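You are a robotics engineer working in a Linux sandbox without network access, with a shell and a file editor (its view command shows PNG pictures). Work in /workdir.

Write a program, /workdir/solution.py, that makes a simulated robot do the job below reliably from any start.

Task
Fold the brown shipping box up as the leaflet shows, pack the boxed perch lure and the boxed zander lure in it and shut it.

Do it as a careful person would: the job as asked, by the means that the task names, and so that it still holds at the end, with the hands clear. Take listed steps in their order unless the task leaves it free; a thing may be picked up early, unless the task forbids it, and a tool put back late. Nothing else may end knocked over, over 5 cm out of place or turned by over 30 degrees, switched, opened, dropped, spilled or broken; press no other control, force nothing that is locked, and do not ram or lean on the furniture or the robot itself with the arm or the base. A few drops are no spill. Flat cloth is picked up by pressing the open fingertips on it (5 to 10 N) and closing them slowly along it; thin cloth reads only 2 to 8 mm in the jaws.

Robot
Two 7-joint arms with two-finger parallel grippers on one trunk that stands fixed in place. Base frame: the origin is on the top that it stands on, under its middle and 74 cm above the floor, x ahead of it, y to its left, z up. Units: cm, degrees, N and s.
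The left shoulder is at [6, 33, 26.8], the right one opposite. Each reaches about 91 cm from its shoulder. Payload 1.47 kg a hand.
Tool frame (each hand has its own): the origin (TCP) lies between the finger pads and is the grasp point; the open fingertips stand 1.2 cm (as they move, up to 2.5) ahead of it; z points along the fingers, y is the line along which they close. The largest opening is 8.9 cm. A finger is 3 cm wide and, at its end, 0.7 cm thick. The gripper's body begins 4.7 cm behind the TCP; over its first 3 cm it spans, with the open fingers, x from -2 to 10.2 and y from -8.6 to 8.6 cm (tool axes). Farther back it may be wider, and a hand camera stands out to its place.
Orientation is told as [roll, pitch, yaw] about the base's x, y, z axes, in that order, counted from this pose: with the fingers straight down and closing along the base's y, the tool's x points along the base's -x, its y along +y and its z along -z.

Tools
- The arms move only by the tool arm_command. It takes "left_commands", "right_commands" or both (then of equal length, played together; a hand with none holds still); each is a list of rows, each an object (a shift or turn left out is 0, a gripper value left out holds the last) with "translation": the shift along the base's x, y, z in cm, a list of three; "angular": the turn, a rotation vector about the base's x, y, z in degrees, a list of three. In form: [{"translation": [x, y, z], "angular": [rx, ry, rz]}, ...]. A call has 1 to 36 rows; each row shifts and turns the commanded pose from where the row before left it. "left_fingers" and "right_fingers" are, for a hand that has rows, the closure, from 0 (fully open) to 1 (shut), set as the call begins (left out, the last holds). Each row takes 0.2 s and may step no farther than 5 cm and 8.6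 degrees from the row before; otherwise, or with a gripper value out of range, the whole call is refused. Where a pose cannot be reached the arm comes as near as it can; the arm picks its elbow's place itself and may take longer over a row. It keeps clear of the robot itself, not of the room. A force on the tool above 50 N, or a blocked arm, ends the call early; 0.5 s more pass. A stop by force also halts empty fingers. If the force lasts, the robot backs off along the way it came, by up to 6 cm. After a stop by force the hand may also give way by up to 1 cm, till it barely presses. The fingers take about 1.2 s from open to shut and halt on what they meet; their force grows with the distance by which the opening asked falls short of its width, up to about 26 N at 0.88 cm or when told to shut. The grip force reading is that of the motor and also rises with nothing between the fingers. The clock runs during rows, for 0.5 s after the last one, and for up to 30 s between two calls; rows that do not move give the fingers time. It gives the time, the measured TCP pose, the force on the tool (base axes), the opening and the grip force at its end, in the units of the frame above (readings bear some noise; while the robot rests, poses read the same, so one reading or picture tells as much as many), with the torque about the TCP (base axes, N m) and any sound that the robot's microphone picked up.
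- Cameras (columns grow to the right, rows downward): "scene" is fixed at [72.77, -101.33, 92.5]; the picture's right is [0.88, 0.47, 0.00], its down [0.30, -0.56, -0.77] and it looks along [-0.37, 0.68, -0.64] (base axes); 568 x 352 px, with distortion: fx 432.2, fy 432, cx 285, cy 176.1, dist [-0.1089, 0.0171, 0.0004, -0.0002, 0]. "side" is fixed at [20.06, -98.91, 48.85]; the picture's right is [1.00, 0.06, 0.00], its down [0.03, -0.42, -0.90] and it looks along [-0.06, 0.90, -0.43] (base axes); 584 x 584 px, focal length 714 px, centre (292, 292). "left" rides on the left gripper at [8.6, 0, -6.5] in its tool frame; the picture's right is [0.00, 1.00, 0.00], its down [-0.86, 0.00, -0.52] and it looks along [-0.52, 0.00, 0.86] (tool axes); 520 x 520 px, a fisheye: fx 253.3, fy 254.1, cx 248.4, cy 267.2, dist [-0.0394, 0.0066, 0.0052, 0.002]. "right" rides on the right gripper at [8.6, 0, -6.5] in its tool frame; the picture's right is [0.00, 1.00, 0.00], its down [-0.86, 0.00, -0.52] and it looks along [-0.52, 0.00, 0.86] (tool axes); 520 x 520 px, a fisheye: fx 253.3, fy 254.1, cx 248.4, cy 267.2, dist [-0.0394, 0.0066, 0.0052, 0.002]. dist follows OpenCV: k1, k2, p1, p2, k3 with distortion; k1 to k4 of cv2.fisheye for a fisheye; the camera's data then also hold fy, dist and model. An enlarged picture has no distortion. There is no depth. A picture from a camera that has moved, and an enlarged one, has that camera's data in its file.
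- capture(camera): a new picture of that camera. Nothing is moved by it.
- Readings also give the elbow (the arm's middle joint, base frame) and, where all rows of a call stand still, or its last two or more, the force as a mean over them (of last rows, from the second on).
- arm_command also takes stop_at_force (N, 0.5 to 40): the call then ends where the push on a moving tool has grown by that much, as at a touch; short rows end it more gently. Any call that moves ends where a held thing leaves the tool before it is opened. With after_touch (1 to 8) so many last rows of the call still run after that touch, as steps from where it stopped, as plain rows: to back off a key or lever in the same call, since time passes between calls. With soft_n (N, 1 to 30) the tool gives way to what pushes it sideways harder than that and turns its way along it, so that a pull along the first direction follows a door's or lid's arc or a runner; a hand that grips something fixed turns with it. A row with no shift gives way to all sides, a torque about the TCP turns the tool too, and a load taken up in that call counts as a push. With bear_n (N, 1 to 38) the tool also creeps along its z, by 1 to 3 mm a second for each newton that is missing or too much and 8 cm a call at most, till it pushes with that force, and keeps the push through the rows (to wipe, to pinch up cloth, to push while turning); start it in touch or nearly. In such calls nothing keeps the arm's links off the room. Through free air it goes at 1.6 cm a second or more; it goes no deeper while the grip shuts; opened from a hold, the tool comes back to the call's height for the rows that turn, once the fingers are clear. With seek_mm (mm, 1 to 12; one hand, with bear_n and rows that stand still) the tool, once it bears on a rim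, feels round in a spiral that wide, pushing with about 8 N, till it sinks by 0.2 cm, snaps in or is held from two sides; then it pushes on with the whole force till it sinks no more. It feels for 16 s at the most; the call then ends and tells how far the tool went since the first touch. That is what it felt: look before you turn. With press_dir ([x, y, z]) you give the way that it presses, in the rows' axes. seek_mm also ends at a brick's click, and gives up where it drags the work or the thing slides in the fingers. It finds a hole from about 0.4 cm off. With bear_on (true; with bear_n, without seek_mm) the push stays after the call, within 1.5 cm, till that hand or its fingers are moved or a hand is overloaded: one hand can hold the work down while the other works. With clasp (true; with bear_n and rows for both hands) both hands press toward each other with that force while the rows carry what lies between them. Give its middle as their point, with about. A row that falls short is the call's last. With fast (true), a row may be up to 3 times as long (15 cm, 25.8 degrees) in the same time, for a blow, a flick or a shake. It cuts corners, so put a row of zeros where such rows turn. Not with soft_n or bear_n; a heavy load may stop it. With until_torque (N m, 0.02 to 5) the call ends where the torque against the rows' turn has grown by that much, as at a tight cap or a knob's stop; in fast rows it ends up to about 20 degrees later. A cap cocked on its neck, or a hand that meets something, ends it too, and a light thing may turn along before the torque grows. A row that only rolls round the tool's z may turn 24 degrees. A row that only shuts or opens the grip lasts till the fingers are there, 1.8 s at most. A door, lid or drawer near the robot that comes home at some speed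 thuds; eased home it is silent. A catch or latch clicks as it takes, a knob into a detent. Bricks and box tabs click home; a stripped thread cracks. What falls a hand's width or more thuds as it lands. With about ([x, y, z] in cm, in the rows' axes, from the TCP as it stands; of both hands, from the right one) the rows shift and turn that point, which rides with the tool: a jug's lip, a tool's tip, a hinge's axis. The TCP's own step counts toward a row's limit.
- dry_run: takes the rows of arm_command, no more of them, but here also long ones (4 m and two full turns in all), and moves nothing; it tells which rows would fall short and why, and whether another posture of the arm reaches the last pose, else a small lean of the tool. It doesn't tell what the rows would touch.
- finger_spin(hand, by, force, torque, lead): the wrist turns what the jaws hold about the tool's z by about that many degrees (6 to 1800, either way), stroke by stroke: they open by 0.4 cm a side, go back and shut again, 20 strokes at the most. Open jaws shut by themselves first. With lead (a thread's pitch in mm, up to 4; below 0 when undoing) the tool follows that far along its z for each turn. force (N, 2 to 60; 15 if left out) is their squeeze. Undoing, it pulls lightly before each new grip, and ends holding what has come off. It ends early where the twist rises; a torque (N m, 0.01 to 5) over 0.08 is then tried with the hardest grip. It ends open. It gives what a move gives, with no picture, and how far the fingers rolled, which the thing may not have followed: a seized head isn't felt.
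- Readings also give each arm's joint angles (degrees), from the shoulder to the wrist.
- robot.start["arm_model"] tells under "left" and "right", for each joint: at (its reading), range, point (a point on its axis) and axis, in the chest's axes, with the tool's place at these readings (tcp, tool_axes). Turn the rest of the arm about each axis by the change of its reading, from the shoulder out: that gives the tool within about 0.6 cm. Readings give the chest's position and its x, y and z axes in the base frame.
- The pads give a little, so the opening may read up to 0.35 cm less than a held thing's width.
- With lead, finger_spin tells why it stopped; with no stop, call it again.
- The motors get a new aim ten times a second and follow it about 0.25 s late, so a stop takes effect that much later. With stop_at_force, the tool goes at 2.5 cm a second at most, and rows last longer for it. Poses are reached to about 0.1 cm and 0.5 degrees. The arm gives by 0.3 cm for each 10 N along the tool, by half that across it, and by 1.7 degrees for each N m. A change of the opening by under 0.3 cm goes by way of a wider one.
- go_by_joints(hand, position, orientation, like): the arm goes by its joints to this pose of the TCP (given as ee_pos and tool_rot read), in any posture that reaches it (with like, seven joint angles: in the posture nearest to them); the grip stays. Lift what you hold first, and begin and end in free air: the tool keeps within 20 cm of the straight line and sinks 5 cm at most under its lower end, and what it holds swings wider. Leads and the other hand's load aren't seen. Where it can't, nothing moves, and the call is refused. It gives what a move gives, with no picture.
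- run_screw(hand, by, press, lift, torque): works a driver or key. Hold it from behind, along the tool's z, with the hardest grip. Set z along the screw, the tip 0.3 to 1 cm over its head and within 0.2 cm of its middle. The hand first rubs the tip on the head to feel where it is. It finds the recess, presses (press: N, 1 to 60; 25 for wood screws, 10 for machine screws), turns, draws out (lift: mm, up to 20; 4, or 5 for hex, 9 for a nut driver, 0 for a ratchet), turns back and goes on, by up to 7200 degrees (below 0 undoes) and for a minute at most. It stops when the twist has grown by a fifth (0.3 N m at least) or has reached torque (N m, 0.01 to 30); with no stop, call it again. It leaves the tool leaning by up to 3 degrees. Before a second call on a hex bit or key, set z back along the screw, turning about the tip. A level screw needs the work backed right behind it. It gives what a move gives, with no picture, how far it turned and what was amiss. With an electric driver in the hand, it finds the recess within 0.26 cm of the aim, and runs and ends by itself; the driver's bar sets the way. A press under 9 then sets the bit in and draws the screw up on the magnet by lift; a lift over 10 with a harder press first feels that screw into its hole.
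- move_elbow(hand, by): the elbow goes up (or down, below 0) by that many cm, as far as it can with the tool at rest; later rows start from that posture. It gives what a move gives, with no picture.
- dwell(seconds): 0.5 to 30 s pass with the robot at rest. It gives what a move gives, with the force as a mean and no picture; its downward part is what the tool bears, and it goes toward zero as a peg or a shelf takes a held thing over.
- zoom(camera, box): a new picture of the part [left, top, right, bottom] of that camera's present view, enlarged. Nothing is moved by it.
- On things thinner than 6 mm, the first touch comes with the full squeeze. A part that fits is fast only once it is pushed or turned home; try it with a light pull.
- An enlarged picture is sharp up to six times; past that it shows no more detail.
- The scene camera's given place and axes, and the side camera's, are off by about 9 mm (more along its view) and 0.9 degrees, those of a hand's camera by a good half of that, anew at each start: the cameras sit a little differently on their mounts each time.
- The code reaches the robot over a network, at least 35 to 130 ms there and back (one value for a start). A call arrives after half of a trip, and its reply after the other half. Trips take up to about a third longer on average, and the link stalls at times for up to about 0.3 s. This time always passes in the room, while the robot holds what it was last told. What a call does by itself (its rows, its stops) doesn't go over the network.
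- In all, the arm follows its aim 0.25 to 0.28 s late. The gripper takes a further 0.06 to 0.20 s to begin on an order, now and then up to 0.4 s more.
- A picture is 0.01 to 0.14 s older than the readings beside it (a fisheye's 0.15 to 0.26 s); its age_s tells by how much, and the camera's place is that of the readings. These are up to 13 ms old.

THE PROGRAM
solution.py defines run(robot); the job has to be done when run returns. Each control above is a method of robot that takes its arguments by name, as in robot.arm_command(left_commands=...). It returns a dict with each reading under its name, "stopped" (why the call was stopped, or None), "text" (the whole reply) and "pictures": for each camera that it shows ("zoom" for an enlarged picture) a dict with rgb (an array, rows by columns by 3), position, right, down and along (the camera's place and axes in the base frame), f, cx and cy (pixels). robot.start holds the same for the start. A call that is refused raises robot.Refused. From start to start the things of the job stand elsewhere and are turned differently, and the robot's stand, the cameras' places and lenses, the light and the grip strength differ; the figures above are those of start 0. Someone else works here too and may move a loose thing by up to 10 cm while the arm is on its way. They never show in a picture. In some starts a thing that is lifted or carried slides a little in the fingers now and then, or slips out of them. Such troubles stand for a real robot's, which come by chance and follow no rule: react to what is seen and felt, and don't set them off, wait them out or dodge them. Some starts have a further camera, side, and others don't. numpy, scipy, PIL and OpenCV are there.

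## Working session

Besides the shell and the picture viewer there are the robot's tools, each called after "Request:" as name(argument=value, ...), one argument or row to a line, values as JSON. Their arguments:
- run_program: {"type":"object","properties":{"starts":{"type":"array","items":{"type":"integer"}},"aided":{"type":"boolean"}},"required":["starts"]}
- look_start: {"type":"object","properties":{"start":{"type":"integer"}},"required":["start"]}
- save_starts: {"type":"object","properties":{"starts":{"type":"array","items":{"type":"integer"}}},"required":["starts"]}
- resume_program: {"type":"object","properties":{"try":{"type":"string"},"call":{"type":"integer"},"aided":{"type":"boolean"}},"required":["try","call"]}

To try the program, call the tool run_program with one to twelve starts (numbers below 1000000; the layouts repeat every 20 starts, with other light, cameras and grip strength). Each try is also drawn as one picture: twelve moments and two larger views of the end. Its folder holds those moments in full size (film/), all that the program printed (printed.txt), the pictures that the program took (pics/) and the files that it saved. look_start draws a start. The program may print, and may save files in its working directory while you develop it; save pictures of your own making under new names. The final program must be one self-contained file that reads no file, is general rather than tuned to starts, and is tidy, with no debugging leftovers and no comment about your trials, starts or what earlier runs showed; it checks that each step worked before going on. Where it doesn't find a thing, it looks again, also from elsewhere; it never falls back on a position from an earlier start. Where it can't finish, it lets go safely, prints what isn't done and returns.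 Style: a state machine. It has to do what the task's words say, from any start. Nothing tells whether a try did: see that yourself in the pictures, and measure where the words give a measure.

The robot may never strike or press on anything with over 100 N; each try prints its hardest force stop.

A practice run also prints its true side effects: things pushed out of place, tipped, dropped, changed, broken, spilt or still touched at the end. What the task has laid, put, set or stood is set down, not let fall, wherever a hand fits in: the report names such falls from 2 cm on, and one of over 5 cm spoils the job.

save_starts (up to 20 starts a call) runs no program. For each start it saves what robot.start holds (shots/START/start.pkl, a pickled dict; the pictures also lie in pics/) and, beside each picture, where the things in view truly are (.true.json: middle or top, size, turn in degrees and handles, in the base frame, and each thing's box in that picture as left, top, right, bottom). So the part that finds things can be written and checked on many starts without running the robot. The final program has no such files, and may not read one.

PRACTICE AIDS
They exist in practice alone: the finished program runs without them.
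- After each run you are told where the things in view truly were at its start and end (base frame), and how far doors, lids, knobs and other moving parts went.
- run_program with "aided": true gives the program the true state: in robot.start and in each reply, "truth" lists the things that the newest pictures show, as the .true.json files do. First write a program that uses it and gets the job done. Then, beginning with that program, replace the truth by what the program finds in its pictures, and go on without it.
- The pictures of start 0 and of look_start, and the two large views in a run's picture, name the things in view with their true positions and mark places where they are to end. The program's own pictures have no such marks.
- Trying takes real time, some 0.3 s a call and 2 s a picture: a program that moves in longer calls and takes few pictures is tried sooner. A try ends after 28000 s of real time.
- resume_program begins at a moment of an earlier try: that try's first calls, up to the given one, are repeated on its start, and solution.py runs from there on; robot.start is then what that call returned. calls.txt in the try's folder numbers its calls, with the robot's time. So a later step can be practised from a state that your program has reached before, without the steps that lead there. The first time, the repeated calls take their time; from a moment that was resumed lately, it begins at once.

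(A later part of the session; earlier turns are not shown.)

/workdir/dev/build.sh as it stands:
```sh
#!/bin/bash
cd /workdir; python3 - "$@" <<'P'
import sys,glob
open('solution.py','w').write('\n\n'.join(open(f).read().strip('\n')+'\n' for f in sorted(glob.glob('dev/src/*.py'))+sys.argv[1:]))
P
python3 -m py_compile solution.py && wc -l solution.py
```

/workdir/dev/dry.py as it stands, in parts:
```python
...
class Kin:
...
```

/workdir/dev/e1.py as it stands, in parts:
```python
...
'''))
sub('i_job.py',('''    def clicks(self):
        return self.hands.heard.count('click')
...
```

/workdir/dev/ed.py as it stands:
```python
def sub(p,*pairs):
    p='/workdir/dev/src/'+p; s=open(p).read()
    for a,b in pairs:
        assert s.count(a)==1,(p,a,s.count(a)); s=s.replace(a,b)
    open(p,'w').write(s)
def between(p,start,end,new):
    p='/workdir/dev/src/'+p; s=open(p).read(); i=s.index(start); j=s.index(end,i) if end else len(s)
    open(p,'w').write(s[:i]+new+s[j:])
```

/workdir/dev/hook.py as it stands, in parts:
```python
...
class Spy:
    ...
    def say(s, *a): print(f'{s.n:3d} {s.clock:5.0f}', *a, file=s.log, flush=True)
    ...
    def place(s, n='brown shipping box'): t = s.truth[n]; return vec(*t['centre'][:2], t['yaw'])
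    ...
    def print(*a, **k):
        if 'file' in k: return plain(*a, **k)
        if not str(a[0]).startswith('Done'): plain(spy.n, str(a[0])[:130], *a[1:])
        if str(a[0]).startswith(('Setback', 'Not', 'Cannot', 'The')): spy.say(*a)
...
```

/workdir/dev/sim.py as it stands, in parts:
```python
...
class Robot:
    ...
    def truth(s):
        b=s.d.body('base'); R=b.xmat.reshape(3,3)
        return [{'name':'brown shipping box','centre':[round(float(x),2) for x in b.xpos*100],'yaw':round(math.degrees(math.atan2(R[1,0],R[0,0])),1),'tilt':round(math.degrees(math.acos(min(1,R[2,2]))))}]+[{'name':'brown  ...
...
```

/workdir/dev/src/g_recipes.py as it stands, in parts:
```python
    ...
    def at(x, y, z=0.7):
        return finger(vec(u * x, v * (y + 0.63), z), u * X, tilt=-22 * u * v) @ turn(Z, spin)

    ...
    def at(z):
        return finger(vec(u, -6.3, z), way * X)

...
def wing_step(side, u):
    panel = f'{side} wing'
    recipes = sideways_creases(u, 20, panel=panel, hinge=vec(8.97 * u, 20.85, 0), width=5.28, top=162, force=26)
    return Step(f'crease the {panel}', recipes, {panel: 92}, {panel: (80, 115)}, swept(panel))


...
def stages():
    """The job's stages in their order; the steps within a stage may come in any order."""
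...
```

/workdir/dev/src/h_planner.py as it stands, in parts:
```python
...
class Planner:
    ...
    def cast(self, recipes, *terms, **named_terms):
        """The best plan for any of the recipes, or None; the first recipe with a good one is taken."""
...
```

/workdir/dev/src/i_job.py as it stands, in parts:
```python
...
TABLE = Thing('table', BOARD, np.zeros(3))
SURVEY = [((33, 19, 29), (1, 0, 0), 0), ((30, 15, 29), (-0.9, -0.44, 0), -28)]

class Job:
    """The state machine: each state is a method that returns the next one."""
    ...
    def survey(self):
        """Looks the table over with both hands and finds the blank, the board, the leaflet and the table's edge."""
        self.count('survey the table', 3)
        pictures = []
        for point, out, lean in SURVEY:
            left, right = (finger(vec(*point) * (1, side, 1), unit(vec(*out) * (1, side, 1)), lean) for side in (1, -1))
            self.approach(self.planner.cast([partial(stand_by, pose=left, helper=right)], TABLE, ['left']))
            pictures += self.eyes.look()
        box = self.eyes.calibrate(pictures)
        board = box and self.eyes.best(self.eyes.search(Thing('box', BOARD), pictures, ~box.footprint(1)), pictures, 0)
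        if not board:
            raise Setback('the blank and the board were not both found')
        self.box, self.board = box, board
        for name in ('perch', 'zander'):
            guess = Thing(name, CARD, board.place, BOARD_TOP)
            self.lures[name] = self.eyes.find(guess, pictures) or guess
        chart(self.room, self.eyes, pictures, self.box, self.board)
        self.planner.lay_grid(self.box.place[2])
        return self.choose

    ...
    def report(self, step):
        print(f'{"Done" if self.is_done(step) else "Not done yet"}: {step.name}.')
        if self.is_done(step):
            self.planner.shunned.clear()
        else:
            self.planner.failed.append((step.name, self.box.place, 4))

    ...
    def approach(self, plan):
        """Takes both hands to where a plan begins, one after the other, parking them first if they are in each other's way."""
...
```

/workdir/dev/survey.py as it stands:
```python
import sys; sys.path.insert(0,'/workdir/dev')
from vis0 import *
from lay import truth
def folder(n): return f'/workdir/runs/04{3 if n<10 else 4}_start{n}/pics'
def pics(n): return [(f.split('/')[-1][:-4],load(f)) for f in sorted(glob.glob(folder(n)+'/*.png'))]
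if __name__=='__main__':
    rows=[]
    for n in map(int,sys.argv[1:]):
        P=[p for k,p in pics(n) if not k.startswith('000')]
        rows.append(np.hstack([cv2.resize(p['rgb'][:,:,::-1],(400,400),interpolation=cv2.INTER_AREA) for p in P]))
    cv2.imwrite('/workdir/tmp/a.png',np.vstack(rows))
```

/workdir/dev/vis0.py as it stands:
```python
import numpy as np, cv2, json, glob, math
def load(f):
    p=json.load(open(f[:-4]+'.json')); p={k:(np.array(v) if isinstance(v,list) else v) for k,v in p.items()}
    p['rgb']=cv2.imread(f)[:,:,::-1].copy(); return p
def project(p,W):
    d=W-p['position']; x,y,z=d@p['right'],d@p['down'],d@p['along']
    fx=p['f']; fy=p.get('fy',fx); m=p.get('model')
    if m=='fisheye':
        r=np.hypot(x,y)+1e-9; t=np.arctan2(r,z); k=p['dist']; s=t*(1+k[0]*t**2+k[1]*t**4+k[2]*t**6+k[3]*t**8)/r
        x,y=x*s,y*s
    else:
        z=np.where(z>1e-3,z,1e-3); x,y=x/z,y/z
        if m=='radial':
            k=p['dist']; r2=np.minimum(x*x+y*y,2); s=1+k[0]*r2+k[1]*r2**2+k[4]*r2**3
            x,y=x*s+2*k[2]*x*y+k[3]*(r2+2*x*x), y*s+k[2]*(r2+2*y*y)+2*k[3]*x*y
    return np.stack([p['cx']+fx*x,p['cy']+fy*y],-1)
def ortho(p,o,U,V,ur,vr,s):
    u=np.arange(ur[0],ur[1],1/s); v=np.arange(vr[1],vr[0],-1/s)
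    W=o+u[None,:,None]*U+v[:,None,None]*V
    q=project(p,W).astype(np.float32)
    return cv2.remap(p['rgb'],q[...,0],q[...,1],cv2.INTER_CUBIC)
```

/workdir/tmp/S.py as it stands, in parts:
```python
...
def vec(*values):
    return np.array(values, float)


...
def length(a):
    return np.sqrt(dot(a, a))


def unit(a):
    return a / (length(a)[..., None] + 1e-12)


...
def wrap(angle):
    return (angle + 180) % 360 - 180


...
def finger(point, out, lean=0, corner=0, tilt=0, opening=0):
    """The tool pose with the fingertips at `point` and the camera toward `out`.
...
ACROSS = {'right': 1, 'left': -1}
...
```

```bash
cd /workdir/dev; cat > /tmp/e.py <<'E'
from ed import *
sub('i_job.py',
("SURVEY = [((33, 19, 29), (1, 0, 0), 0), ((30, 15, 29), (-0.9, -0.44, 0), -28)]",
"""
# Where the left hand looks from, and the right one opposite: (fingertips, side of the camera, lean).
SURVEY = [((33, 19, 29), (1, 0, 0), 0), ((30, 15, 29), (-0.9, -0.44, 0), -28),
          ((32, 14, 35), (0.9, 0.44, 0), 12), ((35, 25, 34), (1, 0, 0), -10)]"""),
('''        """Looks the table over with both hands and finds the blank, the board, the leaflet and the table's edge."""''',
'''        """Finds the blank, the board, the leaflet and the table's edge, looking from more places at each try."""'''),
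("for point, out, lean in SURVEY:", "for point, out, lean in SURVEY[:1 + self.tries['survey the table']]:"))
E
PYTHONPATH=. python3 /tmp/e.py; cat offline.py | head -40; cat > t_.py <<'E'
from dry import *
for n in range(0,20,3):
    R=Kin(n); job=R.job=Job(R); out=[]
    for point,o,lean in SURVEY+SURVEY[:1]:
        left, right = (finger(vec(*point) * (1, side, 1), unit(vec(*o) * (1, side, 1)), lean) for side in (1, -1))
        p=job.planner.cast([partial(stand_by, pose=left, helper=right)], TABLE, ['left'])
        try: job.approach(p); out.append(round(p.score,1))
        except Setback as e: out.append(str(e))
    print(n,out,R.worst)
E
./build.sh; timeout 300 python3 t_.py
```

```text
import sys,json,glob,pickle,time,importlib,numpy as np,cv2
sys.path.insert(0,'/workdir/dev')
import survey
src='\n\n'.join(open(f).read() for f in sorted(glob.glob('/workdir/dev/src/*.py')))
open('/workdir/tmp/S.py','w').write(src); sys.path.insert(0,'/workdir/tmp')
import S
from S import *
from fake import Fake
def survey_setup(n):
    """pictures of the survey run with a stand-in for the readings"""
    R=Fake(n,S); hands=Hands(R); room=Room(hands); eyes=Eyes(hands); eyes.errors={h:np.zeros(6) for h in SIDE}
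    P=[(k,p) for k,p in survey.pics(n) if not k.startswith('000')]
    out=[]
    for i,(pt,d,lean) in enumerate((((33,19,29),(1,0,0),0),((30,15,29),(-.9,-.44,0),-28))):
        r=dict(R.start)
        for h in SIDE:
            pose=finger(vec(*pt)*(1,SIDE[h],1),unit(vec(*d)*(1,SIDE[h],1)),lean)
            r[h+'_ee_pos']=position(pose); r[h+'_tool_rot']=Rotation.from_matrix((pose@FINGERS_DOWN)[:3,:3]).as_euler('xyz',degrees=True); r[h+'_joint angles']=joints_for(h,pose,35,1)
        hands.reading=r
        for k,p in P[2*i:2*i+2]: out.append(Picture(p,k[4:],hands,eyes))
    eyes.learn_table_colour(out)
    return hands,room,eyes,out
def draw(picture,things,s=1):
    im=np.clip(np.asarray(picture.shot['rgb'])[:,:,::-1]*1.4,0,255).astype('u1'); im[picture.clear==0]//=2; im[picture.clear==0,0]+=60
    im=cv2.resize(im,None,fx=s,fy=s,interpolation=cv2.INTER_CUBIC)
    for t in things:
        e=Edges(t,picture,0.35); a=e.agreement()
        for p,k,o in zip(e.pixels+e.rim[:,None]*e.normals,a,e.outward):
            cv2.circle(im,tuple(np.round((p+.5)*s-.5).astype(int).tolist()),1,((0,255,0) if o else (255,255,0)) if k>0 else (0,0,255),-1)
    return im
def true_box(T):
    b=T['brown shipping box']; c=vec(*b['centre'][:2]); yaw=b['yaw']; num=den=0
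    for name,(u,v) in {'left side':(-12.45,0),'right side':(12.45,0),'inner wall':(0,-16.45),'lid':(0,18.9),'lid flap':(0,27.7)}.items():
        t=T.get('brown shipping box '+name)
        if t and t['centre'][2]<0.3:
            d=vec(*t['centre'][:2])-c; w=u*u+v*v; num+=w*wrap(math.degrees(math.atan2(d[1],d[0])-math.atan2(v,u))-yaw); den+=w
    return vec(*c,yaw+(num/den if den else 0))
2169 solution.py
0 [np.float64(7.3), np.float64(7.5), np.float64(7.3), np.float64(8.5), np.float64(8.9)] {'room': (3.7, '-', False), 'joint': (3.9, '-', False), 'own': (4.8, '-', False)}
3 [np.float64(7.3), np.float64(7.5), np.float64(7.3), np.float64(8.5), np.float64(8.9)] {'room': (4.3, '-', False), 'joint': (8.7, '-', False), 'own': (4.8, '-', False)}
6 [np.float64(7.3), np.float64(7.5), np.float64(7.3), np.float64(8.5), np.float64(8.9)] {'room': (4.3, '-', False), 'joint': (8.7, '-', False), 'own': (4.8, '-', False)}
9 [np.float64(7.2), np.float64(7.5), np.float64(7.2), np.float64(8.5), np.float64(8.9)] {'room': (4.3, '-', False), 'joint': (8.7, '-', False), 'own': (4.8, '-', False)}
12 [np.float64(7.3), np.float64(7.5), np.float64(7.3), np.float64(8.5), np.float64(8.9)] {'room': (4.3, '-', False), 'joint': (8.7, '-', False), 'own': (4.8, '-', False)}
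15 [np.float64(7.4), np.float64(7.4), np.float64(7.2), np.float64(8.5), np.float64(8.9)] {'room': (3.6, '-', False), 'joint': (8.7, '-', False), 'own': (4.8, '-', False)}
18 [np.float64(7.6), np.float64(7.4), np.float64(7.2), np.float64(8.5), np.float64(8.9)] {'room': (4.3, '-', False), 'joint': (8.7, '-', False), 'own': (4.8, '-', False)}
```

```bash
cd /workdir/dev; cat > t_.py <<'E'
import survey, numpy as np
print({n:np.round(survey.truth(n)['brown shipping box']['centre'][:2],1).tolist() for n in range(20)})
E
python3 t_.py; ls ../runs | tail -20; cat ../runs/068_start41/printed.txt | head; head -5 ../runs/068_start41/log.txt | cut -c1-200; grep -m2 look ../runs/068_start41/log.txt;  grep -m2 look ../runs/068_start70/log.txt; df -h /workdir | tail -1
```

```text
{0: [17.8, -16.6], 1: [24.9, -8.4], 2: [21.5, -2.6], 3: [23.5, -15.1], 4: [28.8, -12.2], 5: [9.3, -15.2], 6: [21.8, -6.3], 7: [20.7, -6.1], 8: [17.3, -6.4], 9: [31.9, -8.4], 10: [8.3, 15.3], 11: [27.8, 0.0], 12: [24.4, -8.3], 13: [12.1, -18.0], 14: [18.2, 15.4], 15: [33.1, 11.2], 16: [16.7, -14.1], 17: [18.7, 4.0], 18: [3.8, 13.5], 19: [16.3, 13.5]}
066_start29
066_start31
066_start32
066_start36
067_start45
067_start50
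067_start53
067_start54
067_start55
067_start56
067_start58
067_start59
068_start36
068_start41
068_start42
068_start43
068_start57
068_start70
068_start74
068_start78
241     measure fw 49/50 wt 48/57 iw 46/23 lead 43 OFF
527 The box is folded, packed and shut.
  1     4 go_  l* tip[33.  19.  30.2] F[ 0.8 -0.2  0.2] o8.9 q[-32 -50  39 132  28  91  -4] dq2  
  2     8 go_  r* tip[ 33.  -19.   30.2] F[-0.4  0.  -0.6] o8.9 q[ -4 -38  23 133  14  83  12] dq1  
  3     9 dwe   
  5     9 look1 [24.9 -8.4 80. ]  
  6    12 go_  l* tip[30.5 15.2 30.1] F[-0.8  1.1 -0.2] o8.9 q[  -7  -21   21  122   25  100 -143] dq4  
  5     9 look1 [24.9 -8.4 80. ]  
 10    17 look2 [24.9 -8.4 80. ]  
  5     7 look1 [ 8.3 15.3 92. ]  
 10    16 look2 [ 8.3 15.3 92. ]  
/dev/vda        252G  5.2G   77G   7% /
```

```bash
cd /workdir/dev; cp -r src ../tmp/bak/src069; cat > xadj.py <<'E'
def ADJUST(job):
    spy = job.hands.robot; survey = job.survey
    def my_survey():
        if job.tries['survey the table'] == 0: job.tries['survey the table'] = 2
        state = survey(); at = job.box.place[:2]
        spy.say('survey error', wrap(job.box.place - spy.place()))
        if min(length(at - p) for p in ((9.3, -15.2), (18.7, 4.0))) < 1.5:
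            job.stages.insert(0, [wing_step('left' if at[1] < 0 else 'right', -1 if at[1] < 0 else 1)]); report = job.report
            def my_report(step):
                report(step); job.report = report
                job.planner.failed += [(f'raise the {s} side', job.box.place, 8) for s in ACROSS] * 2
            job.report = my_report
        return state
    job.survey = my_survey
LIMIT = 12
E
cd ..; dev/build.sh dev/hook.py dev/xadj.py
```

```text
2290 solution.py
```

Request:
run_program(
  starts=[80,83,85,90,93,94,96,97],
  aided=true,
)

```text
start 80: the program ran to its end; ended at 1183 s after 595 calls; force stops 0; side effects: none; picture: runs/069_start80/film.png
truly, at the start (base frame, cm): brown shipping box middle [17.8, -16.6, 0.2], turned 180.0 degrees; boxed perch lure middle [24.7, 21.2, 1.9], turned 1.0 degrees; brown shipping box inside top [17.8, -16.7, 0.3], turned 180.0 degrees; boxed zander lure middle [24.5, 29.7, 1.9], turned 1.0 degrees; boxed roach lure middle [24.4, 38.3, 1.9], turned 1.0 degrees; order board middle [24.6, 28.9, 0.6], turned 1.0 degrees; brown shipping box left front ear middle [30.3, -7.3, 0.2], turned to -0.0 degrees (shut 90.0, open 0.0); brown shipping box left side middle [30.2, -16.6, 0.2], turned to -0.0 degrees (shut 90.0, open 0.0); brown shipping box front wall middle [17.8, -6.8, 0.2], turned to -0.0 degrees (shut 90.0, open 0.0); brown shipping box wall top middle [17.8, -3.5, 0.2], turned to 0.0 degrees (shut 90.0, open 0.0); brown shipping box left back ear middle [30.2, -25.9, 0.2], turned to 0.0 degrees (shut 90.0, open 0.0); brown shipping box inner wall middle [17.8, -0.1, 0.2], turned to 0.0 degrees (shut 90.0, open 0.0); brown shipping box back wall middle [17.7, -26.3, 0.2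], turned to -0.0 degrees (shut 90.0, open 0.0)
truly, at the end (base frame, cm): brown shipping box middle [32.9, -3.0, 0.2], turned -170.0 degrees; boxed perch lure middle [32.8, -0.7, 1.3], turned 10.0 degrees; brown shipping box inside top [33.0, -3.1, 0.3], turned -170.0 degrees; boxed zander lure middle [33.7, -6.4, 1.3], turned 11.0 degrees; brown shipping box wall top middle [31.8, 3.3, 6.3], turned to 82.9 degrees (shut 90.0, open 0.0); brown shipping box lid flap middle [32.0, 2.5, 3.8], turned to 88.5 degrees (shut 90.0, open 0.0); brown shipping box lid middle [33.1, -3.7, 6.3], turned to 91.3 degrees (shut 90.0, open 0.0); brown shipping box inner wall middle [31.9, 2.9, 3.3], turned to 96.3 degrees (shut 90.0, open 0.0); brown shipping box front wall middle [31.8, 3.6, 3.2], turned to 89.6 degrees (shut 90.0, open 0.0); brown shipping box left front ear middle [38.2, 4.4, 3.2], turned to 89.6 degrees (shut 90.0, open 0.0); brown shipping box right front ear middle [25.5, 2.2, 3.2], turned to 89.6 degrees (shut 90.0, open 0.0); brown shipping box back wall middle [34.1, -9.6, 3.2], turned to 87.9 degrees (shut 90.0, open 0.0); brown shipping box left back ear middle [40.4, -8.1, 3.2], turned to 89.5 degrees (shut 90.0, open 0.0); brown shipping box right back ear middle [27.7, -10.3, 3.2], turned to 89.5 degrees (shut 90.0, open 0.0); brown shipping box left lid wing middle [41.8, -1.8, 4.1], turned to 90.5 degrees (shut 90.0, open 0.0); brown shipping box left side middle [42.2, -1.3, 3.2], turned to 89.8 degrees (shut 90.0, open 0.0)
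truly, parts that move: brown shipping box left front ear turns from 90 (shut) to 0 (open) degrees: -0 at the start, -27.9 to 151.2 on the way, 89.6 at the end; brown shipping box left side turns from 90 (shut) to 0 (open) degrees: -0 at the start, -0 to 147.1 on the way, 89.8 at the end; brown shipping box front wall turns from 90 (shut) to 0 (open) degrees: -0 at the start, -0 to 90.4 on the way, 89.6 at the end; brown shipping box wall top turns from 90 (shut) to 0 (open) degrees: 0 at the start, -0.1 to 98.1 on the way, 82.9 at the end; brown shipping box left back ear turns from 90 (shut) to 0 (open) degrees: 0 at the start, -27.9 to 151.6 on the way, 89.5 at the end; brown shipping box inner wall turns from 90 (shut) to 0 (open) degrees: 0 at the start, 0 to 108.7 on the way, 96.3 at the end; brown shipping box back wall turns from 90 (shut) to 0 (open) degrees: -0 at the start, -1 to 90.4 on the way, 87.9 at the end; brown shipping box left lid wing turns from 90 (shut) to 0 (open) degrees: 0 at the start, -0.1 to 161.9 on the way, 90.5 at the end
282     measure fw 49/50 wt 48/57 iw 49/23 lead 48 OFF
521 Setback: the right arm cannot go there.
592 The box is folded, packed and shut.

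start 83: the program ran to its end; ended at 1251 s after 612 calls; force stops 1, the hardest at 56 N; side effects: none; picture: runs/069_start83/film.png
truly, at the start (base frame, cm): brown shipping box middle [23.5, -15.1, 0.2], turned 160.0 degrees; boxed perch lure middle [27.2, 36.1, 1.9], turned 164.0 degrees; brown shipping box inside top [23.5, -15.2, 0.3], turned 160.0 degrees; boxed zander lure middle [24.8, 27.9, 1.9], turned 164.0 degrees; brown shipping box left front ear middle [38.4, -10.6, 0.2], turned to -0.0 degrees (shut 90.0, open 0.0); order board middle [25.0, 28.6, 0.6], turned 164.0 degrees; boxed roach lure middle [22.3, 19.6, 1.9], turned 164.0 degrees; brown shipping box left side middle [35.2, -19.3, 0.2], turned to -0.0 degrees (shut 90.0, open 0.0); brown shipping box inner wall middle [29.1, 0.4, 0.2], turned to 0.0 degrees (shut 90.0, open 0.0); brown shipping box wall top middle [28.0, -2.7, 0.2], turned to 0.0 degrees (shut 90.0, open 0.0); brown shipping box front wall middle [26.8, -5.9, 0.2], turned to -0.0 degrees (shut 90.0, open 0.0); brown shipping box left back ear middle [32.1, -28.0, 0.2], turned to 0.0 degrees (shut 90.0, open 0.0); brown shipping box back wall middle [20.2, -24.2, 0.2], turned to -0.0 degrees (shut 90.0, open 0.0); brown shipping box right front ear middle [14.9, -2.1, 0.2], turned to -0.0 degrees (shut 90.0, open 0.0); brown shipping box right side middle [11.8, -10.9, 0.2], turned to -0.0 degrees (shut 90.0, open 0.0); brown shipping box left lid wing middle [27.5, -37.0, 0.2], turned to 0.0 degrees (shut 90.0, open 0.0)
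truly, at the end (base frame, cm): brown shipping box middle [33.0, -2.5, 0.2], turned -170.0 degrees; boxed perch lure middle [32.6, -0.1, 1.3], turned -170.0 degrees; brown shipping box inside top [33.1, -2.6, 0.3], turned -170.0 degrees; boxed zander lure middle [33.6, -5.9, 1.3], turned -170.0 degrees; brown shipping box wall top middle [31.9, 3.8, 6.3], turned to 82.6 degrees (shut 90.0, open 0.0); brown shipping box lid middle [33.2, -3.2, 6.3], turned to 91.3 degrees (shut 90.0, open 0.0); brown shipping box lid flap middle [32.1, 3.0, 3.8], turned to 88.5 degrees (shut 90.0, open 0.0); brown shipping box inner wall middle [32.0, 3.4, 3.3], turned to 96.7 degrees (shut 90.0, open 0.0); brown shipping box front wall middle [31.8, 4.1, 3.2], turned to 89.6 degrees (shut 90.0, open 0.0); brown shipping box right front ear middle [25.5, 2.6, 3.2], turned to 89.6 degrees (shut 90.0, open 0.0); brown shipping box left front ear middle [38.3, 4.9, 3.2], turned to 89.6 degrees (shut 90.0, open 0.0); brown shipping box back wall middle [34.3, -9.1, 3.2], turned to 87.9 degrees (shut 90.0, open 0.0); brown shipping box right back ear middle [27.8, -9.9, 3.2], turned to 89.5 degrees (shut 90.0, open 0.0); brown shipping box left back ear middle [40.5, -7.5, 3.2], turned to 89.5 degrees (shut 90.0, open 0.0); brown shipping box right lid wing middle [24.4, -4.4, 4.1], turned to 92.3 degrees (shut 90.0, open 0.0); brown shipping box left lid wing middle [41.9, -1.2, 4.1], turned to 90.6 degrees (shut 90.0, open 0.0)
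truly, parts that move: brown shipping box left front ear turns from 90 (shut) to 0 (open) degrees: -0 at the start, -40.8 to 150.6 on the way, 89.6 at the end; brown shipping box left side turns from 90 (shut) to 0 (open) degrees: -0 at the start, -0 to 150.3 on the way, 89.8 at the end; brown shipping box inner wall turns from 90 (shut) to 0 (open) degrees: 0 at the start, 0 to 109.2 on the way, 96.7 at the end; brown shipping box wall top turns from 90 (shut) to 0 (open) degrees: 0 at the start, 0 to 98.1 on the way, 82.6 at the end; brown shipping box front wall turns from 90 (shut) to 0 (open) degrees: -0 at the start, -0 to 90.5 on the way, 89.6 at the end; brown shipping box left back ear turns from 90 (shut) to 0 (open) degrees: 0 at the start, -40.8 to 151.9 on the way, 89.5 at the end; brown shipping box back wall turns from 90 (shut) to 0 (open) degrees: -0 at the start, -1 to 90.4 on the way, 87.9 at the end; brown shipping box right front ear turns from 90 (shut) to 0 (open) degrees: -0 at the start, -34.7 to 152.6 on the way, 89.6 at the end
270     measure fw 48/50 wt 48/56 iw 50/24 lead 75 OFF
341 Setback: stopped in row 3 (right hand): the force on the tool passed its limit at 56 N (the readings are from after the stop); the
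347 Not done yet: crease the flap.
609 The box is folded, packed and shut.

start 85: the program ran to its end; ended at 42 s after 24 calls; force stops 0; side effects: none; picture: runs/069_start85/film.png
truly, at the start (base frame, cm): brown shipping box middle [9.3, -15.2, 0.2], turned -4.0 degrees; boxed perch lure middle [10.5, -51.1, 1.9], turned -87.0 degrees; brown shipping box inside top [9.3, -15.0, 0.3], turned -4.0 degrees; boxed zander lure middle [19.1, -50.7, 1.9], turned -87.0 degrees; shipping box leaflet middle [52.6, -19.8, 13.3], turned -91.0 degrees; order board middle [18.3, -50.7, 0.6], turned -87.0 degrees; boxed roach lure middle [27.7, -50.2, 1.9], turned -87.0 degrees; brown shipping box right back ear middle [22.3, -6.8, 0.2], turned to 0.0 degrees (shut 90.0, open 0.0); brown shipping box right side middle [21.8, -16.0, 0.2], turned to -0.0 degrees (shut 90.0, open 0.0); brown shipping box right lid wing middle [21.7, 3.3, 0.2], turned to 0.0 degrees (shut 90.0, open 0.0); brown shipping box inner wall middle [8.2, -31.6, 0.2], turned to 0.0 degrees (shut 90.0, open 0.0); brown shipping box right front ear middle [21.1, -25.3, 0.2], turned to -0.0 degrees (shut 90.0, open 0.0); brown shipping box wall top middle [8.5, -28.3, 0.2], turned to 0.0 degrees (shut 90.0, open 0.0)
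truly, at the end (base frame, cm): brown shipping box middle [9.3, -15.2, 0.2], turned -4.0 degrees; boxed perch lure middle [10.5, -51.1, 1.9], turned -87.0 degrees; brown shipping box inside top [9.3, -15.0, 0.3], turned -4.0 degrees; boxed zander lure middle [19.1, -50.7, 1.9], turned -87.0 degrees; shipping box leaflet middle [52.6, -19.8, 13.3], turned -91.0 degrees; brown shipping box right front ear middle [21.1, -25.3, 0.2], turned to -0.0 degrees (shut 90.0, open 0.0); brown shipping box right side middle [21.8, -16.0, 0.2], turned to -0.0 degrees (shut 90.0, open 0.0); brown shipping box right back ear middle [22.3, -6.8, 0.2], turned to 0.0 degrees (shut 90.0, open 0.0); boxed roach lure middle [27.7, -50.2, 1.9], turned -87.0 degrees; brown shipping box right lid wing middle [21.7, 3.3, 0.2], turned to 0.0 degrees (shut 90.0, open 0.0); brown shipping box front wall middle [8.7, -24.9, 0.2], turned to -0.0 degrees (shut 90.0, open 0.0); brown shipping box wall top middle [8.5, -28.3, 0.2], turned to 0.0 degrees (shut 90.0, open 0.0); brown shipping box lid flap middle [11.1, 12.4, 0.2], turned to -0.0 degrees (shut 90.0, open 0.0)
truly, parts that move: brown shipping box right back ear turns from 90 (shut) to 0 (open) degrees: 0 at the start, 0 to 0 on the way, 0 at the end; brown shipping box right side turns from 90 (shut) to 0 (open) degrees: -0 at the start, -0 to -0 on the way, -0 at the end; brown shipping box right lid wing turns from 90 (shut) to 0 (open) degrees: 0 at the start, 0 to 0 on the way, 0 at the end; brown shipping box inner wall turns from 90 (shut) to 0 (open) degrees: 0 at the start, 0 to 0 on the way, 0 at the end; brown shipping box right front ear turns from 90 (shut) to 0 (open) degrees: -0 at the start, -0 to -0 on the way, -0 at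 the end; brown shipping box wall top turns from 90 (shut) to 0 (open) degrees: 0 at the start, 0 to 0 on the way, 0 at the end; brown shipping box lid turns from 90 (shut) to 0 (open) degrees: -0 at the start, -0 to -0 on the way, -0 at the end; brown shipping box lid flap turns from 90 (shut) to 0 (open) degrees: -0 at the start, -0 to -0 on the way, -0 at the end
21 Cannot go on: there is no place for the box where the arms can do the next step.
21 Not done: crease the left wing; raise the right side; raise the left side; fold the right front ear in; fold the right back ear in

start 90: the program ran to its end; ended at 1285 s after 654 calls; force stops 0; side effects: none; picture: runs/069_start90/film.png
truly, at the start (base frame, cm): brown shipping box middle [8.3, 15.3, 0.2], turned 92.0 degrees; boxed perch lure middle [17.6, 53.5, 1.9], turned 84.0 degrees; brown shipping box inside top [8.1, 15.3, 0.3], turned 92.0 degrees; boxed zander lure middle [9.0, 54.3, 1.9], turned 84.0 degrees; boxed roach lure middle [0.5, 55.2, 1.9], turned 84.0 degrees; brown shipping box inner wall middle [24.7, 15.8, 0.2], turned to -0.0 degrees (shut 90.0, open 0.0); order board middle [9.8, 54.3, 0.6], turned 84.0 degrees; brown shipping box wall top middle [21.4, 15.7, 0.2], turned to -0.0 degrees (shut 90.0, open 0.0); brown shipping box left front ear middle [17.9, 3.1, 0.2], turned to -0.0 degrees (shut 90.0, open 0.0); brown shipping box front wall middle [18.0, 15.6, 0.2], turned to -0.0 degrees (shut 90.0, open 0.0); brown shipping box right front ear middle [17.1, 28.0, 0.2], turned to -0.0 degrees (shut 90.0, open 0.0); brown shipping box left side middle [8.7, 2.8, 0.2], turned to -0.0 degrees (shut 90.0, open 0.0)
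truly, at the end (base frame, cm): brown shipping box middle [23.7, 12.1, 0.2], turned -5.0 degrees; boxed perch lure middle [23.4, 9.6, 1.3], turned -7.0 degrees; brown shipping box inside top [23.8, 12.2, 0.3], turned -5.0 degrees; boxed zander lure middle [24.3, 15.5, 1.3], turned 174.0 degrees; brown shipping box wall top middle [23.1, 5.7, 6.3], turned to 83.8 degrees (shut 90.0, open 0.0); brown shipping box lid middle [23.8, 12.8, 6.3], turned to 91.4 degrees (shut 90.0, open 0.0); brown shipping box lid flap middle [23.2, 6.6, 3.8], turned to 88.4 degrees (shut 90.0, open 0.0); brown shipping box inner wall middle [23.2, 6.1, 3.3], turned to 95.5 degrees (shut 90.0, open 0.0); brown shipping box front wall middle [23.1, 5.4, 3.2], turned to 89.6 degrees (shut 90.0, open 0.0); brown shipping box back wall middle [24.4, 18.8, 3.2], turned to 87.9 degrees (shut 90.0, open 0.0); brown shipping box right front ear middle [29.6, 5.1, 3.2], turned to 89.6 degrees (shut 90.0, open 0.0); brown shipping box left front ear middle [16.7, 6.4, 3.2], turned to 89.6 degrees (shut 90.0, open 0.0); brown shipping box right back ear middle [30.8, 17.8, 3.2], turned to 89.5 degrees (shut 90.0, open 0.0); brown shipping box right lid wing middle [32.6, 11.6, 4.1], turned to 92.8 degrees (shut 90.0, open 0.0); brown shipping box left lid wing middle [14.9, 13.3, 4.1], turned to 90.4 degrees (shut 90.0, open 0.0); brown shipping box right side middle [33.1, 11.2, 3.2], turned to 89.9 degrees (shut 90.0, open 0.0)
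truly, parts that move: brown shipping box inner wall turns from 90 (shut) to 0 (open) degrees: -0 at the start, -0 to 108.9 on the way, 95.5 at the end; brown shipping box wall top turns from 90 (shut) to 0 (open) degrees: -0 at the start, -0 to 98.1 on the way, 83.8 at the end; brown shipping box left front ear turns from 90 (shut) to 0 (open) degrees: -0 at the start, -45.9 to 152.7 on the way, 89.6 at the end; brown shipping box front wall turns from 90 (shut) to 0 (open) degrees: -0 at the start, -0.1 to 90.4 on the way, 89.6 at the end; brown shipping box right front ear turns from 90 (shut) to 0 (open) degrees: -0 at the start, -50.4 to 150.6 on the way, 89.6 at the end; brown shipping box left side turns from 90 (shut) to 0 (open) degrees: -0 at the start, -0 to 151.5 on the way, 89.8 at the end; brown shipping box right side turns from 90 (shut) to 0 (open) degrees: -0 at the start, -0 to 152.7 on the way, 89.9 at the end; brown shipping box back wall turns from 90 (shut) to 0 (open) degrees: -0 at the start, -0.6 to 90.4 on the way, 87.9 at the end
249 Setback: the right arm cannot go there.
254 Not done yet: fold the right back ear in.
307     measure fw 50/51 wt 48/57 iw 48/26 lead 62 OFF
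583 Setback: the left arm cannot go there.
651 The box is folded, packed and shut.

start 93: the program ran to its end; ended at 1327 s after 646 calls; force stops 0; side effects: none; picture: runs/069_start93/film.png
truly, at the start (base frame, cm): brown shipping box middle [12.2, -18.0, 0.2], turned 14.0 degrees; boxed perch lure middle [16.0, -50.7, 1.9], turned 101.0 degrees; brown shipping box inside top [12.1, -17.8, 0.3], turned 14.0 degrees; boxed zander lure middle [7.6, -52.4, 1.9], turned 101.0 degrees; shipping box leaflet middle [51.2, -25.3, 13.3], turned -91.0 degrees; brown shipping box right back ear middle [22.0, -6.1, 0.2], turned to 0.0 degrees (shut 90.0, open 0.0); brown shipping box right side middle [24.3, -15.1, 0.2], turned to -0.0 degrees (shut 90.0, open 0.0); boxed roach lure middle [-0.9, -54.0, 1.9], turned 101.0 degrees; order board middle [8.3, -52.2, 0.6], turned 101.0 degrees; brown shipping box right lid wing middle [18.4, 3.3, 0.2], turned to 0.0 degrees (shut 90.0, open 0.0); brown shipping box right front ear middle [26.4, -24.1, 0.2], turned to -0.0 degrees (shut 90.0, open 0.0); brown shipping box back wall middle [9.8, -8.6, 0.2], turned to -0.0 degrees (shut 90.0, open 0.0); brown shipping box lid middle [7.7, 0.4, 0.2], turned to -0.0 degrees (shut 90.0, open 0.0); brown shipping box front wall middle [14.5, -27.5, 0.2], turned to -0.0 degrees (shut 90.0, open 0.0)
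truly, at the end (base frame, cm): brown shipping box middle [30.0, 6.3, 0.2], turned 180.0 degrees; boxed perch lure middle [30.1, 8.7, 1.3], turned 0.0 degrees; brown shipping box inside top [30.0, 6.2, 0.3], turned 180.0 degrees; boxed zander lure middle [30.1, 2.9, 1.3], turned 180.0 degrees; brown shipping box wall top middle [30.1, 12.7, 6.3], turned to 82.9 degrees (shut 90.0, open 0.0); brown shipping box lid middle [30.0, 5.6, 6.3], turned to 91.4 degrees (shut 90.0, open 0.0); brown shipping box lid flap middle [30.1, 11.8, 3.8], turned to 88.4 degrees (shut 90.0, open 0.0); brown shipping box inner wall middle [30.1, 12.3, 3.3], turned to 96.4 degrees (shut 90.0, open 0.0); brown shipping box front wall middle [30.1, 13.0, 3.2], turned to 89.6 degrees (shut 90.0, open 0.0); brown shipping box left front ear middle [36.5, 12.6, 3.2], turned to 89.6 degrees (shut 90.0, open 0.0); brown shipping box back wall middle [30.0, -0.5, 3.2], turned to 87.9 degrees (shut 90.0, open 0.0); brown shipping box right front ear middle [23.6, 12.7, 3.2], turned to 89.6 degrees (shut 90.0, open 0.0); brown shipping box left back ear middle [36.4, -0.1, 3.2], turned to 89.5 degrees (shut 90.0, open 0.0); brown shipping box right back ear middle [23.5, 0.0, 3.2], turned to 89.5 degrees (shut 90.0, open 0.0); brown shipping box left lid wing middle [38.9, 5.9, 4.1], turned to 90.7 degrees (shut 90.0, open 0.0); brown shipping box right lid wing middle [21.0, 6.0, 4.1], turned to 89.4 degrees (shut 90.0, open 0.0)
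truly, parts that move: brown shipping box right back ear turns from 90 (shut) to 0 (open) degrees: 0 at the start, -32.8 to 150.2 on the way, 89.5 at the end; brown shipping box right side turns from 90 (shut) to 0 (open) degrees: -0 at the start, -0 to 148.3 on the way, 89.7 at the end; brown shipping box right lid wing turns from 90 (shut) to 0 (open) degrees: 0 at the start, 0 to 155.4 on the way, 89.4 at the end; brown shipping box right front ear turns from 90 (shut) to 0 (open) degrees: -0 at the start, -32.8 to 149.1 on the way, 89.6 at the end; brown shipping box back wall turns from 90 (shut) to 0 (open) degrees: -0 at the start, -0.6 to 90.4 on the way, 87.9 at the end; brown shipping box lid turns from 90 (shut) to 0 (open) degrees: -0 at the start, -7.3 to 91.4 on the way, 91.4 at the end; brown shipping box front wall turns from 90 (shut) to 0 (open) degrees: -0 at the start, -0.2 to 90.5 on the way, 89.6 at the end; brown shipping box lid flap turns from 90 (shut) to 0 (open) degrees: -0 at the start, -0 to 131.5 on the way, 88.4 at the end
300     measure fw 49/51 wt 48/57 iw 35/24 lead 57 OFF
559 Setback: the right arm cannot go there.
643 The box is folded, packed and shut.

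start 94: the program ran to its end; ended at 1346 s after 648 calls; force stops 0; side effects: none; picture: runs/069_start94/film.png
truly, at the start (base frame, cm): brown shipping box middle [18.2, 15.4, 0.2], turned 146.0 degrees; boxed perch lure middle [-0.3, 49.3, 1.9], turned -89.0 degrees; brown shipping box inside top [18.1, 15.2, 0.3], turned 146.0 degrees; boxed zander lure middle [8.3, 49.5, 1.9], turned -89.0 degrees; brown shipping box left front ear middle [33.7, 16.1, 0.2], turned to -0.0 degrees (shut 90.0, open 0.0); brown shipping box left side middle [28.5, 8.4, 0.2], turned to -0.0 degrees (shut 90.0, open 0.0); order board middle [7.5, 49.5, 0.6], turned -89.0 degrees; boxed roach lure middle [16.9, 49.7, 1.9], turned -89.0 degrees; brown shipping box left back ear middle [23.3, 0.8, 0.2], turned to 0.0 degrees (shut 90.0, open 0.0); brown shipping box front wall middle [23.6, 23.5, 0.2], turned to -0.0 degrees (shut 90.0, open 0.0); brown shipping box left lid wing middle [16.7, -6.8, 0.2], turned to 0.0 degrees (shut 90.0, open 0.0); brown shipping box wall top middle [25.5, 26.3, 0.2], turned to 0.0 degrees (shut 90.0, open 0.0); brown shipping box inner wall middle [27.3, 29.0, 0.2], turned to 0.0 degrees (shut 90.0, open 0.0); brown shipping box back wall middle [12.7, 7.3, 0.2], turned to -0.0 degrees (shut 90.0, open 0.0)
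truly, at the end (base frame, cm): brown shipping box middle [27.2, 8.3, 0.2], turned -5.0 degrees; boxed perch lure middle [26.7, 6.0, 1.3], turned 175.0 degrees; brown shipping box inside top [27.2, 8.5, 0.3], turned -5.0 degrees; boxed zander lure middle [27.4, 11.6, 1.3], turned 176.0 degrees; brown shipping box wall top middle [26.6, 2.0, 6.3], turned to 83.9 degrees (shut 90.0, open 0.0); brown shipping box lid middle [27.2, 9.0, 6.3], turned to 91.5 degrees (shut 90.0, open 0.0); brown shipping box lid flap middle [26.7, 2.8, 3.8], turned to 88.3 degrees (shut 90.0, open 0.0); brown shipping box inner wall middle [26.7, 2.3, 3.3], turned to 95.4 degrees (shut 90.0, open 0.0); brown shipping box front wall middle [26.6, 1.6, 3.2], turned to 89.6 degrees (shut 90.0, open 0.0); brown shipping box right front ear middle [33.1, 1.4, 3.2], turned to 89.6 degrees (shut 90.0, open 0.0); brown shipping box back wall middle [27.7, 15.0, 3.2], turned to 87.9 degrees (shut 90.0, open 0.0); brown shipping box left front ear middle [20.2, 2.5, 3.2], turned to 89.6 degrees (shut 90.0, open 0.0); brown shipping box right back ear middle [34.1, 14.1, 3.2], turned to 89.5 degrees (shut 90.0, open 0.0); brown shipping box left back ear middle [21.2, 15.1, 3.2], turned to 89.5 degrees (shut 90.0, open 0.0); brown shipping box right lid wing middle [36.0, 7.9, 4.1], turned to 92.5 degrees (shut 90.0, open 0.0); brown shipping box left lid wing middle [18.3, 9.4, 4.1], turned to 89.7 degrees (shut 90.0, open 0.0)
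truly, parts that move: brown shipping box left front ear turns from 90 (shut) to 0 (open) degrees: -0 at the start, -38.5 to 149.6 on the way, 89.6 at the end; brown shipping box left side turns from 90 (shut) to 0 (open) degrees: -0 at the start, -0 to 149.7 on the way, 89.7 at the end; brown shipping box left back ear turns from 90 (shut) to 0 (open) degrees: 0 at the start, -38.5 to 148.7 on the way, 89.5 at the end; brown shipping box front wall turns from 90 (shut) to 0 (open) degrees: -0 at the start, -0 to 90.4 on the way, 89.6 at the end; brown shipping box left lid wing turns from 90 (shut) to 0 (open) degrees: 0 at the start, -0.1 to 159.6 on the way, 89.7 at the end; brown shipping box wall top turns from 90 (shut) to 0 (open) degrees: 0 at the start, 0 to 97.7 on the way, 83.9 at the end; brown shipping box inner wall turns from 90 (shut) to 0 (open) degrees: 0 at the start, -0.5 to 109.4 on the way, 95.4 at the end; brown shipping box back wall turns from 90 (shut) to 0 (open) degrees: -0 at the start, -0.7 to 90.4 on the way, 87.9 at the end
293     measure fw 91/0 wt 82/0 iw 99/-0 lead 1 OFF
299 Not done yet: roll the front wall over.
328     measure fw 50/51 wt 48/57 iw 34/26 lead 66 OFF
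356     measure fw 89/90 wt 75/84 iw 78/95 lead 7 OFF
645 The box is folded, packed and shut.

start 96: the program ran to its end; ended at 1279 s after 641 calls; force stops 0; side effects: none; picture: runs/069_start96/film.png
truly, at the start (base frame, cm): brown shipping box middle [16.7, -14.1, 0.2], turned -20.0 degrees; boxed perch lure middle [8.6, -69.3, 1.9], turned -14.0 degrees; brown shipping box inside top [16.8, -13.9, 0.3], turned -20.0 degrees; boxed zander lure middle [10.7, -60.9, 1.9], turned -14.0 degrees; shipping box leaflet middle [51.6, -13.5, 13.3], turned -86.0 degrees; brown shipping box right lid wing middle [33.9, 0.1, 0.2], turned to 0.0 degrees (shut 90.0, open 0.0); brown shipping box right back ear middle [31.6, -9.7, 0.2], turned to 0.0 degrees (shut 90.0, open 0.0); brown shipping box right side middle [28.4, -18.4, 0.2], turned to -0.0 degrees (shut 90.0, open 0.0); order board middle [10.5, -61.7, 0.6], turned -14.0 degrees; boxed roach lure middle [12.7, -52.6, 1.9], turned -14.0 degrees; brown shipping box lid middle [23.3, 3.6, 0.2], turned to -0.0 degrees (shut 90.0, open 0.0); brown shipping box back wall middle [20.1, -5.0, 0.2], turned to -0.0 degrees (shut 90.0, open 0.0); brown shipping box lid flap middle [26.3, 11.8, 0.2], turned to -0.0 degrees (shut 90.0, open 0.0); brown shipping box right front ear middle [25.1, -27.1, 0.2], turned to -0.0 degrees (shut 90.0, open 0.0); brown shipping box left lid wing middle [12.9, 7.8, 0.2], turned to 0.0 degrees (shut 90.0, open 0.0); brown shipping box front wall middle [13.3, -23.2, 0.2], turned to -0.0 degrees (shut 90.0, open 0.0)
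truly, at the end (base frame, cm): brown shipping box middle [27.3, -2.5, 0.2], turned -180.0 degrees; boxed perch lure middle [27.2, -0.2, 1.3], turned -179.0 degrees; brown shipping box inside top [27.3, -2.7, 0.3], turned -180.0 degrees; boxed zander lure middle [27.3, -6.1, 1.3], turned 0.0 degrees; brown shipping box wall top middle [27.3, 3.8, 6.3], turned to 84.3 degrees (shut 90.0, open 0.0); brown shipping box lid middle [27.3, -3.2, 6.3], turned to 91.4 degrees (shut 90.0, open 0.0); brown shipping box lid flap middle [27.3, 3.0, 3.8], turned to 88.4 degrees (shut 90.0, open 0.0); brown shipping box inner wall middle [27.3, 3.5, 3.3], turned to 95.0 degrees (shut 90.0, open 0.0); brown shipping box front wall middle [27.3, 4.2, 3.2], turned to 89.6 degrees (shut 90.0, open 0.0); brown shipping box left front ear middle [33.8, 3.8, 3.2], turned to 89.6 degrees (shut 90.0, open 0.0); brown shipping box back wall middle [27.3, -9.3, 3.2], turned to 87.9 degrees (shut 90.0, open 0.0); brown shipping box right front ear middle [20.8, 3.8, 3.2], turned to 89.6 degrees (shut 90.0, open 0.0); brown shipping box left back ear middle [33.8, -8.9, 3.2], turned to 89.5 degrees (shut 90.0, open 0.0); brown shipping box right back ear middle [20.8, -8.9, 3.2], turned to 89.5 degrees (shut 90.0, open 0.0); brown shipping box left lid wing middle [36.2, -2.9, 4.1], turned to 90.0 degrees (shut 90.0, open 0.0); brown shipping box right lid wing middle [18.4, -2.9, 4.1], turned to 92.6 degrees (shut 90.0, open 0.0)
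truly, parts that move: brown shipping box right lid wing turns from 90 (shut) to 0 (open) degrees: 0 at the start, 0 to 161 on the way, 92.6 at the end; brown shipping box right back ear turns from 90 (shut) to 0 (open) degrees: 0 at the start, -32.6 to 147.6 on the way, 89.5 at the end; brown shipping box right side turns from 90 (shut) to 0 (open) degrees: -0 at the start, -0 to 148.3 on the way, 89.5 at the end; brown shipping box lid turns from 90 (shut) to 0 (open) degrees: -0 at the start, -7.3 to 91.5 on the way, 91.4 at the end; brown shipping box back wall turns from 90 (shut) to 0 (open) degrees: -0 at the start, -0.6 to 90.4 on the way, 87.9 at the end; brown shipping box lid flap turns from 90 (shut) to 0 (open) degrees: -0 at the start, -0 to 137.9 on the way, 88.4 at the end; brown shipping box right front ear turns from 90 (shut) to 0 (open) degrees: -0 at the start, -32.6 to 151.7 on the way, 89.6 at the end; brown shipping box left lid wing turns from 90 (shut) to 0 (open) degrees: 0 at the start, 0 to 157.9 on the way, 90 at the end
304     measure fw 48/51 wt 48/57 iw 38/24 lead 87 OFF
638 The box is folded, packed and shut.

start 97: the program ran to its end; ended at 5 s after 6 calls; force stops 0; side effects: none; picture: runs/069_start97/film.png
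truly, at the start (base frame, cm): brown shipping box middle [18.7, 4.0, 0.2], turned 140.0 degrees; boxed perch lure middle [36.3, 44.1, 1.9], turned 77.0 degrees; brown shipping box inside top [18.6, 3.8, 0.3], turned 140.0 degrees; boxed zander lure middle [27.9, 46.1, 1.9], turned 76.0 degrees; brown shipping box left front ear middle [34.2, 3.0, 0.2], turned to -0.0 degrees (shut 90.0, open 0.0); order board middle [28.7, 45.9, 0.6], turned 76.0 degrees; brown shipping box left side middle [28.3, -4.1, 0.2], turned to -0.0 degrees (shut 90.0, open 0.0); brown shipping box wall top middle [27.2, 14.0, 0.2], turned to 0.0 degrees (shut 90.0, open 0.0); brown shipping box inner wall middle [29.3, 16.6, 0.2], turned to 0.0 degrees (shut 90.0, open 0.0); brown shipping box front wall middle [25.0, 11.4, 0.2], turned to -0.0 degrees (shut 90.0, open 0.0); boxed roach lure middle [19.6, 48.1, 1.9], turned 76.0 degrees; brown shipping box left back ear middle [22.3, -11.1, 0.2], turned to 0.0 degrees (shut 90.0, open 0.0); brown shipping box right front ear middle [15.2, 19.1, 0.2], turned to -0.0 degrees (shut 90.0, open 0.0); brown shipping box back wall middle [12.5, -3.5, 0.2], turned to -0.0 degrees (shut 90.0, open 0.0); brown shipping box right side middle [9.2, 12.0, 0.2], turned to -0.0 degrees (shut 90.0, open 0.0)
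truly, at the end (base frame, cm): brown shipping box middle [18.7, 4.0, 0.2], turned 140.0 degrees; boxed perch lure middle [36.3, 44.1, 1.9], turned 77.0 degrees; brown shipping box inside top [18.6, 3.8, 0.3], turned 140.0 degrees; boxed zander lure middle [27.9, 46.1, 1.9], turned 76.0 degrees; brown shipping box left front ear middle [34.2, 3.0, 0.2], turned to -0.0 degrees (shut 90.0, open 0.0); brown shipping box inner wall middle [29.3, 16.6, 0.2], turned to 0.0 degrees (shut 90.0, open 0.0); brown shipping box left side middle [28.3, -4.1, 0.2], turned to -0.0 degrees (shut 90.0, open 0.0); brown shipping box wall top middle [27.2, 14.0, 0.2], turned to 0.0 degrees (shut 90.0, open 0.0); brown shipping box front wall middle [25.0, 11.4, 0.2], turned to -0.0 degrees (shut 90.0, open 0.0); order board middle [28.7, 45.9, 0.6], turned 76.0 degrees; brown shipping box right front ear middle [15.2, 19.1, 0.2], turned to -0.0 degrees (shut 90.0, open 0.0); brown shipping box left back ear middle [22.3, -11.1, 0.2], turned to 0.0 degrees (shut 90.0, open 0.0); boxed roach lure middle [19.6, 48.1, 1.9], turned 76.0 degrees; brown shipping box back wall middle [12.5, -3.5, 0.2], turned to -0.0 degrees (shut 90.0, open 0.0); brown shipping box right side middle [9.2, 12.0, 0.2], turned to -0.0 degrees (shut 90.0, open 0.0)
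truly, parts that move: brown shipping box left front ear turns from 90 (shut) to 0 (open) degrees: -0 at the start, -0 to -0 on the way, -0 at the end; brown shipping box left side turns from 90 (shut) to 0 (open) degrees: -0 at the start, -0 to -0 on the way, -0 at the end; brown shipping box wall top turns from 90 (shut) to 0 (open) degrees: 0 at the start, 0 to 0 on the way, 0 at the end; brown shipping box inner wall turns from 90 (shut) to 0 (open) degrees: 0 at the start, 0 to 0 on the way, 0 at the end; brown shipping box front wall turns from 90 (shut) to 0 (open) degrees: -0 at the start, -0 to -0 on the way, -0 at the end; brown shipping box left back ear turns from 90 (shut) to 0 (open) degrees: 0 at the start, 0 to 0 on the way, 0 at the end; brown shipping box right front ear turns from 90 (shut) to 0 (open) degrees: -0 at the start, -0 to -0 on the way, -0 at the end; brown shipping box back wall turns from 90 (shut) to 0 (open) degrees: -0 at the start, -0 to -0 on the way, -0 at the end
2 Setback: the left arm cannot go there.
3 Cannot go on: too many tries to survey the table.
3 Not done: raise the right side; raise the left side; fold the right front ear in; fold the right back ear in; fold the left front
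```

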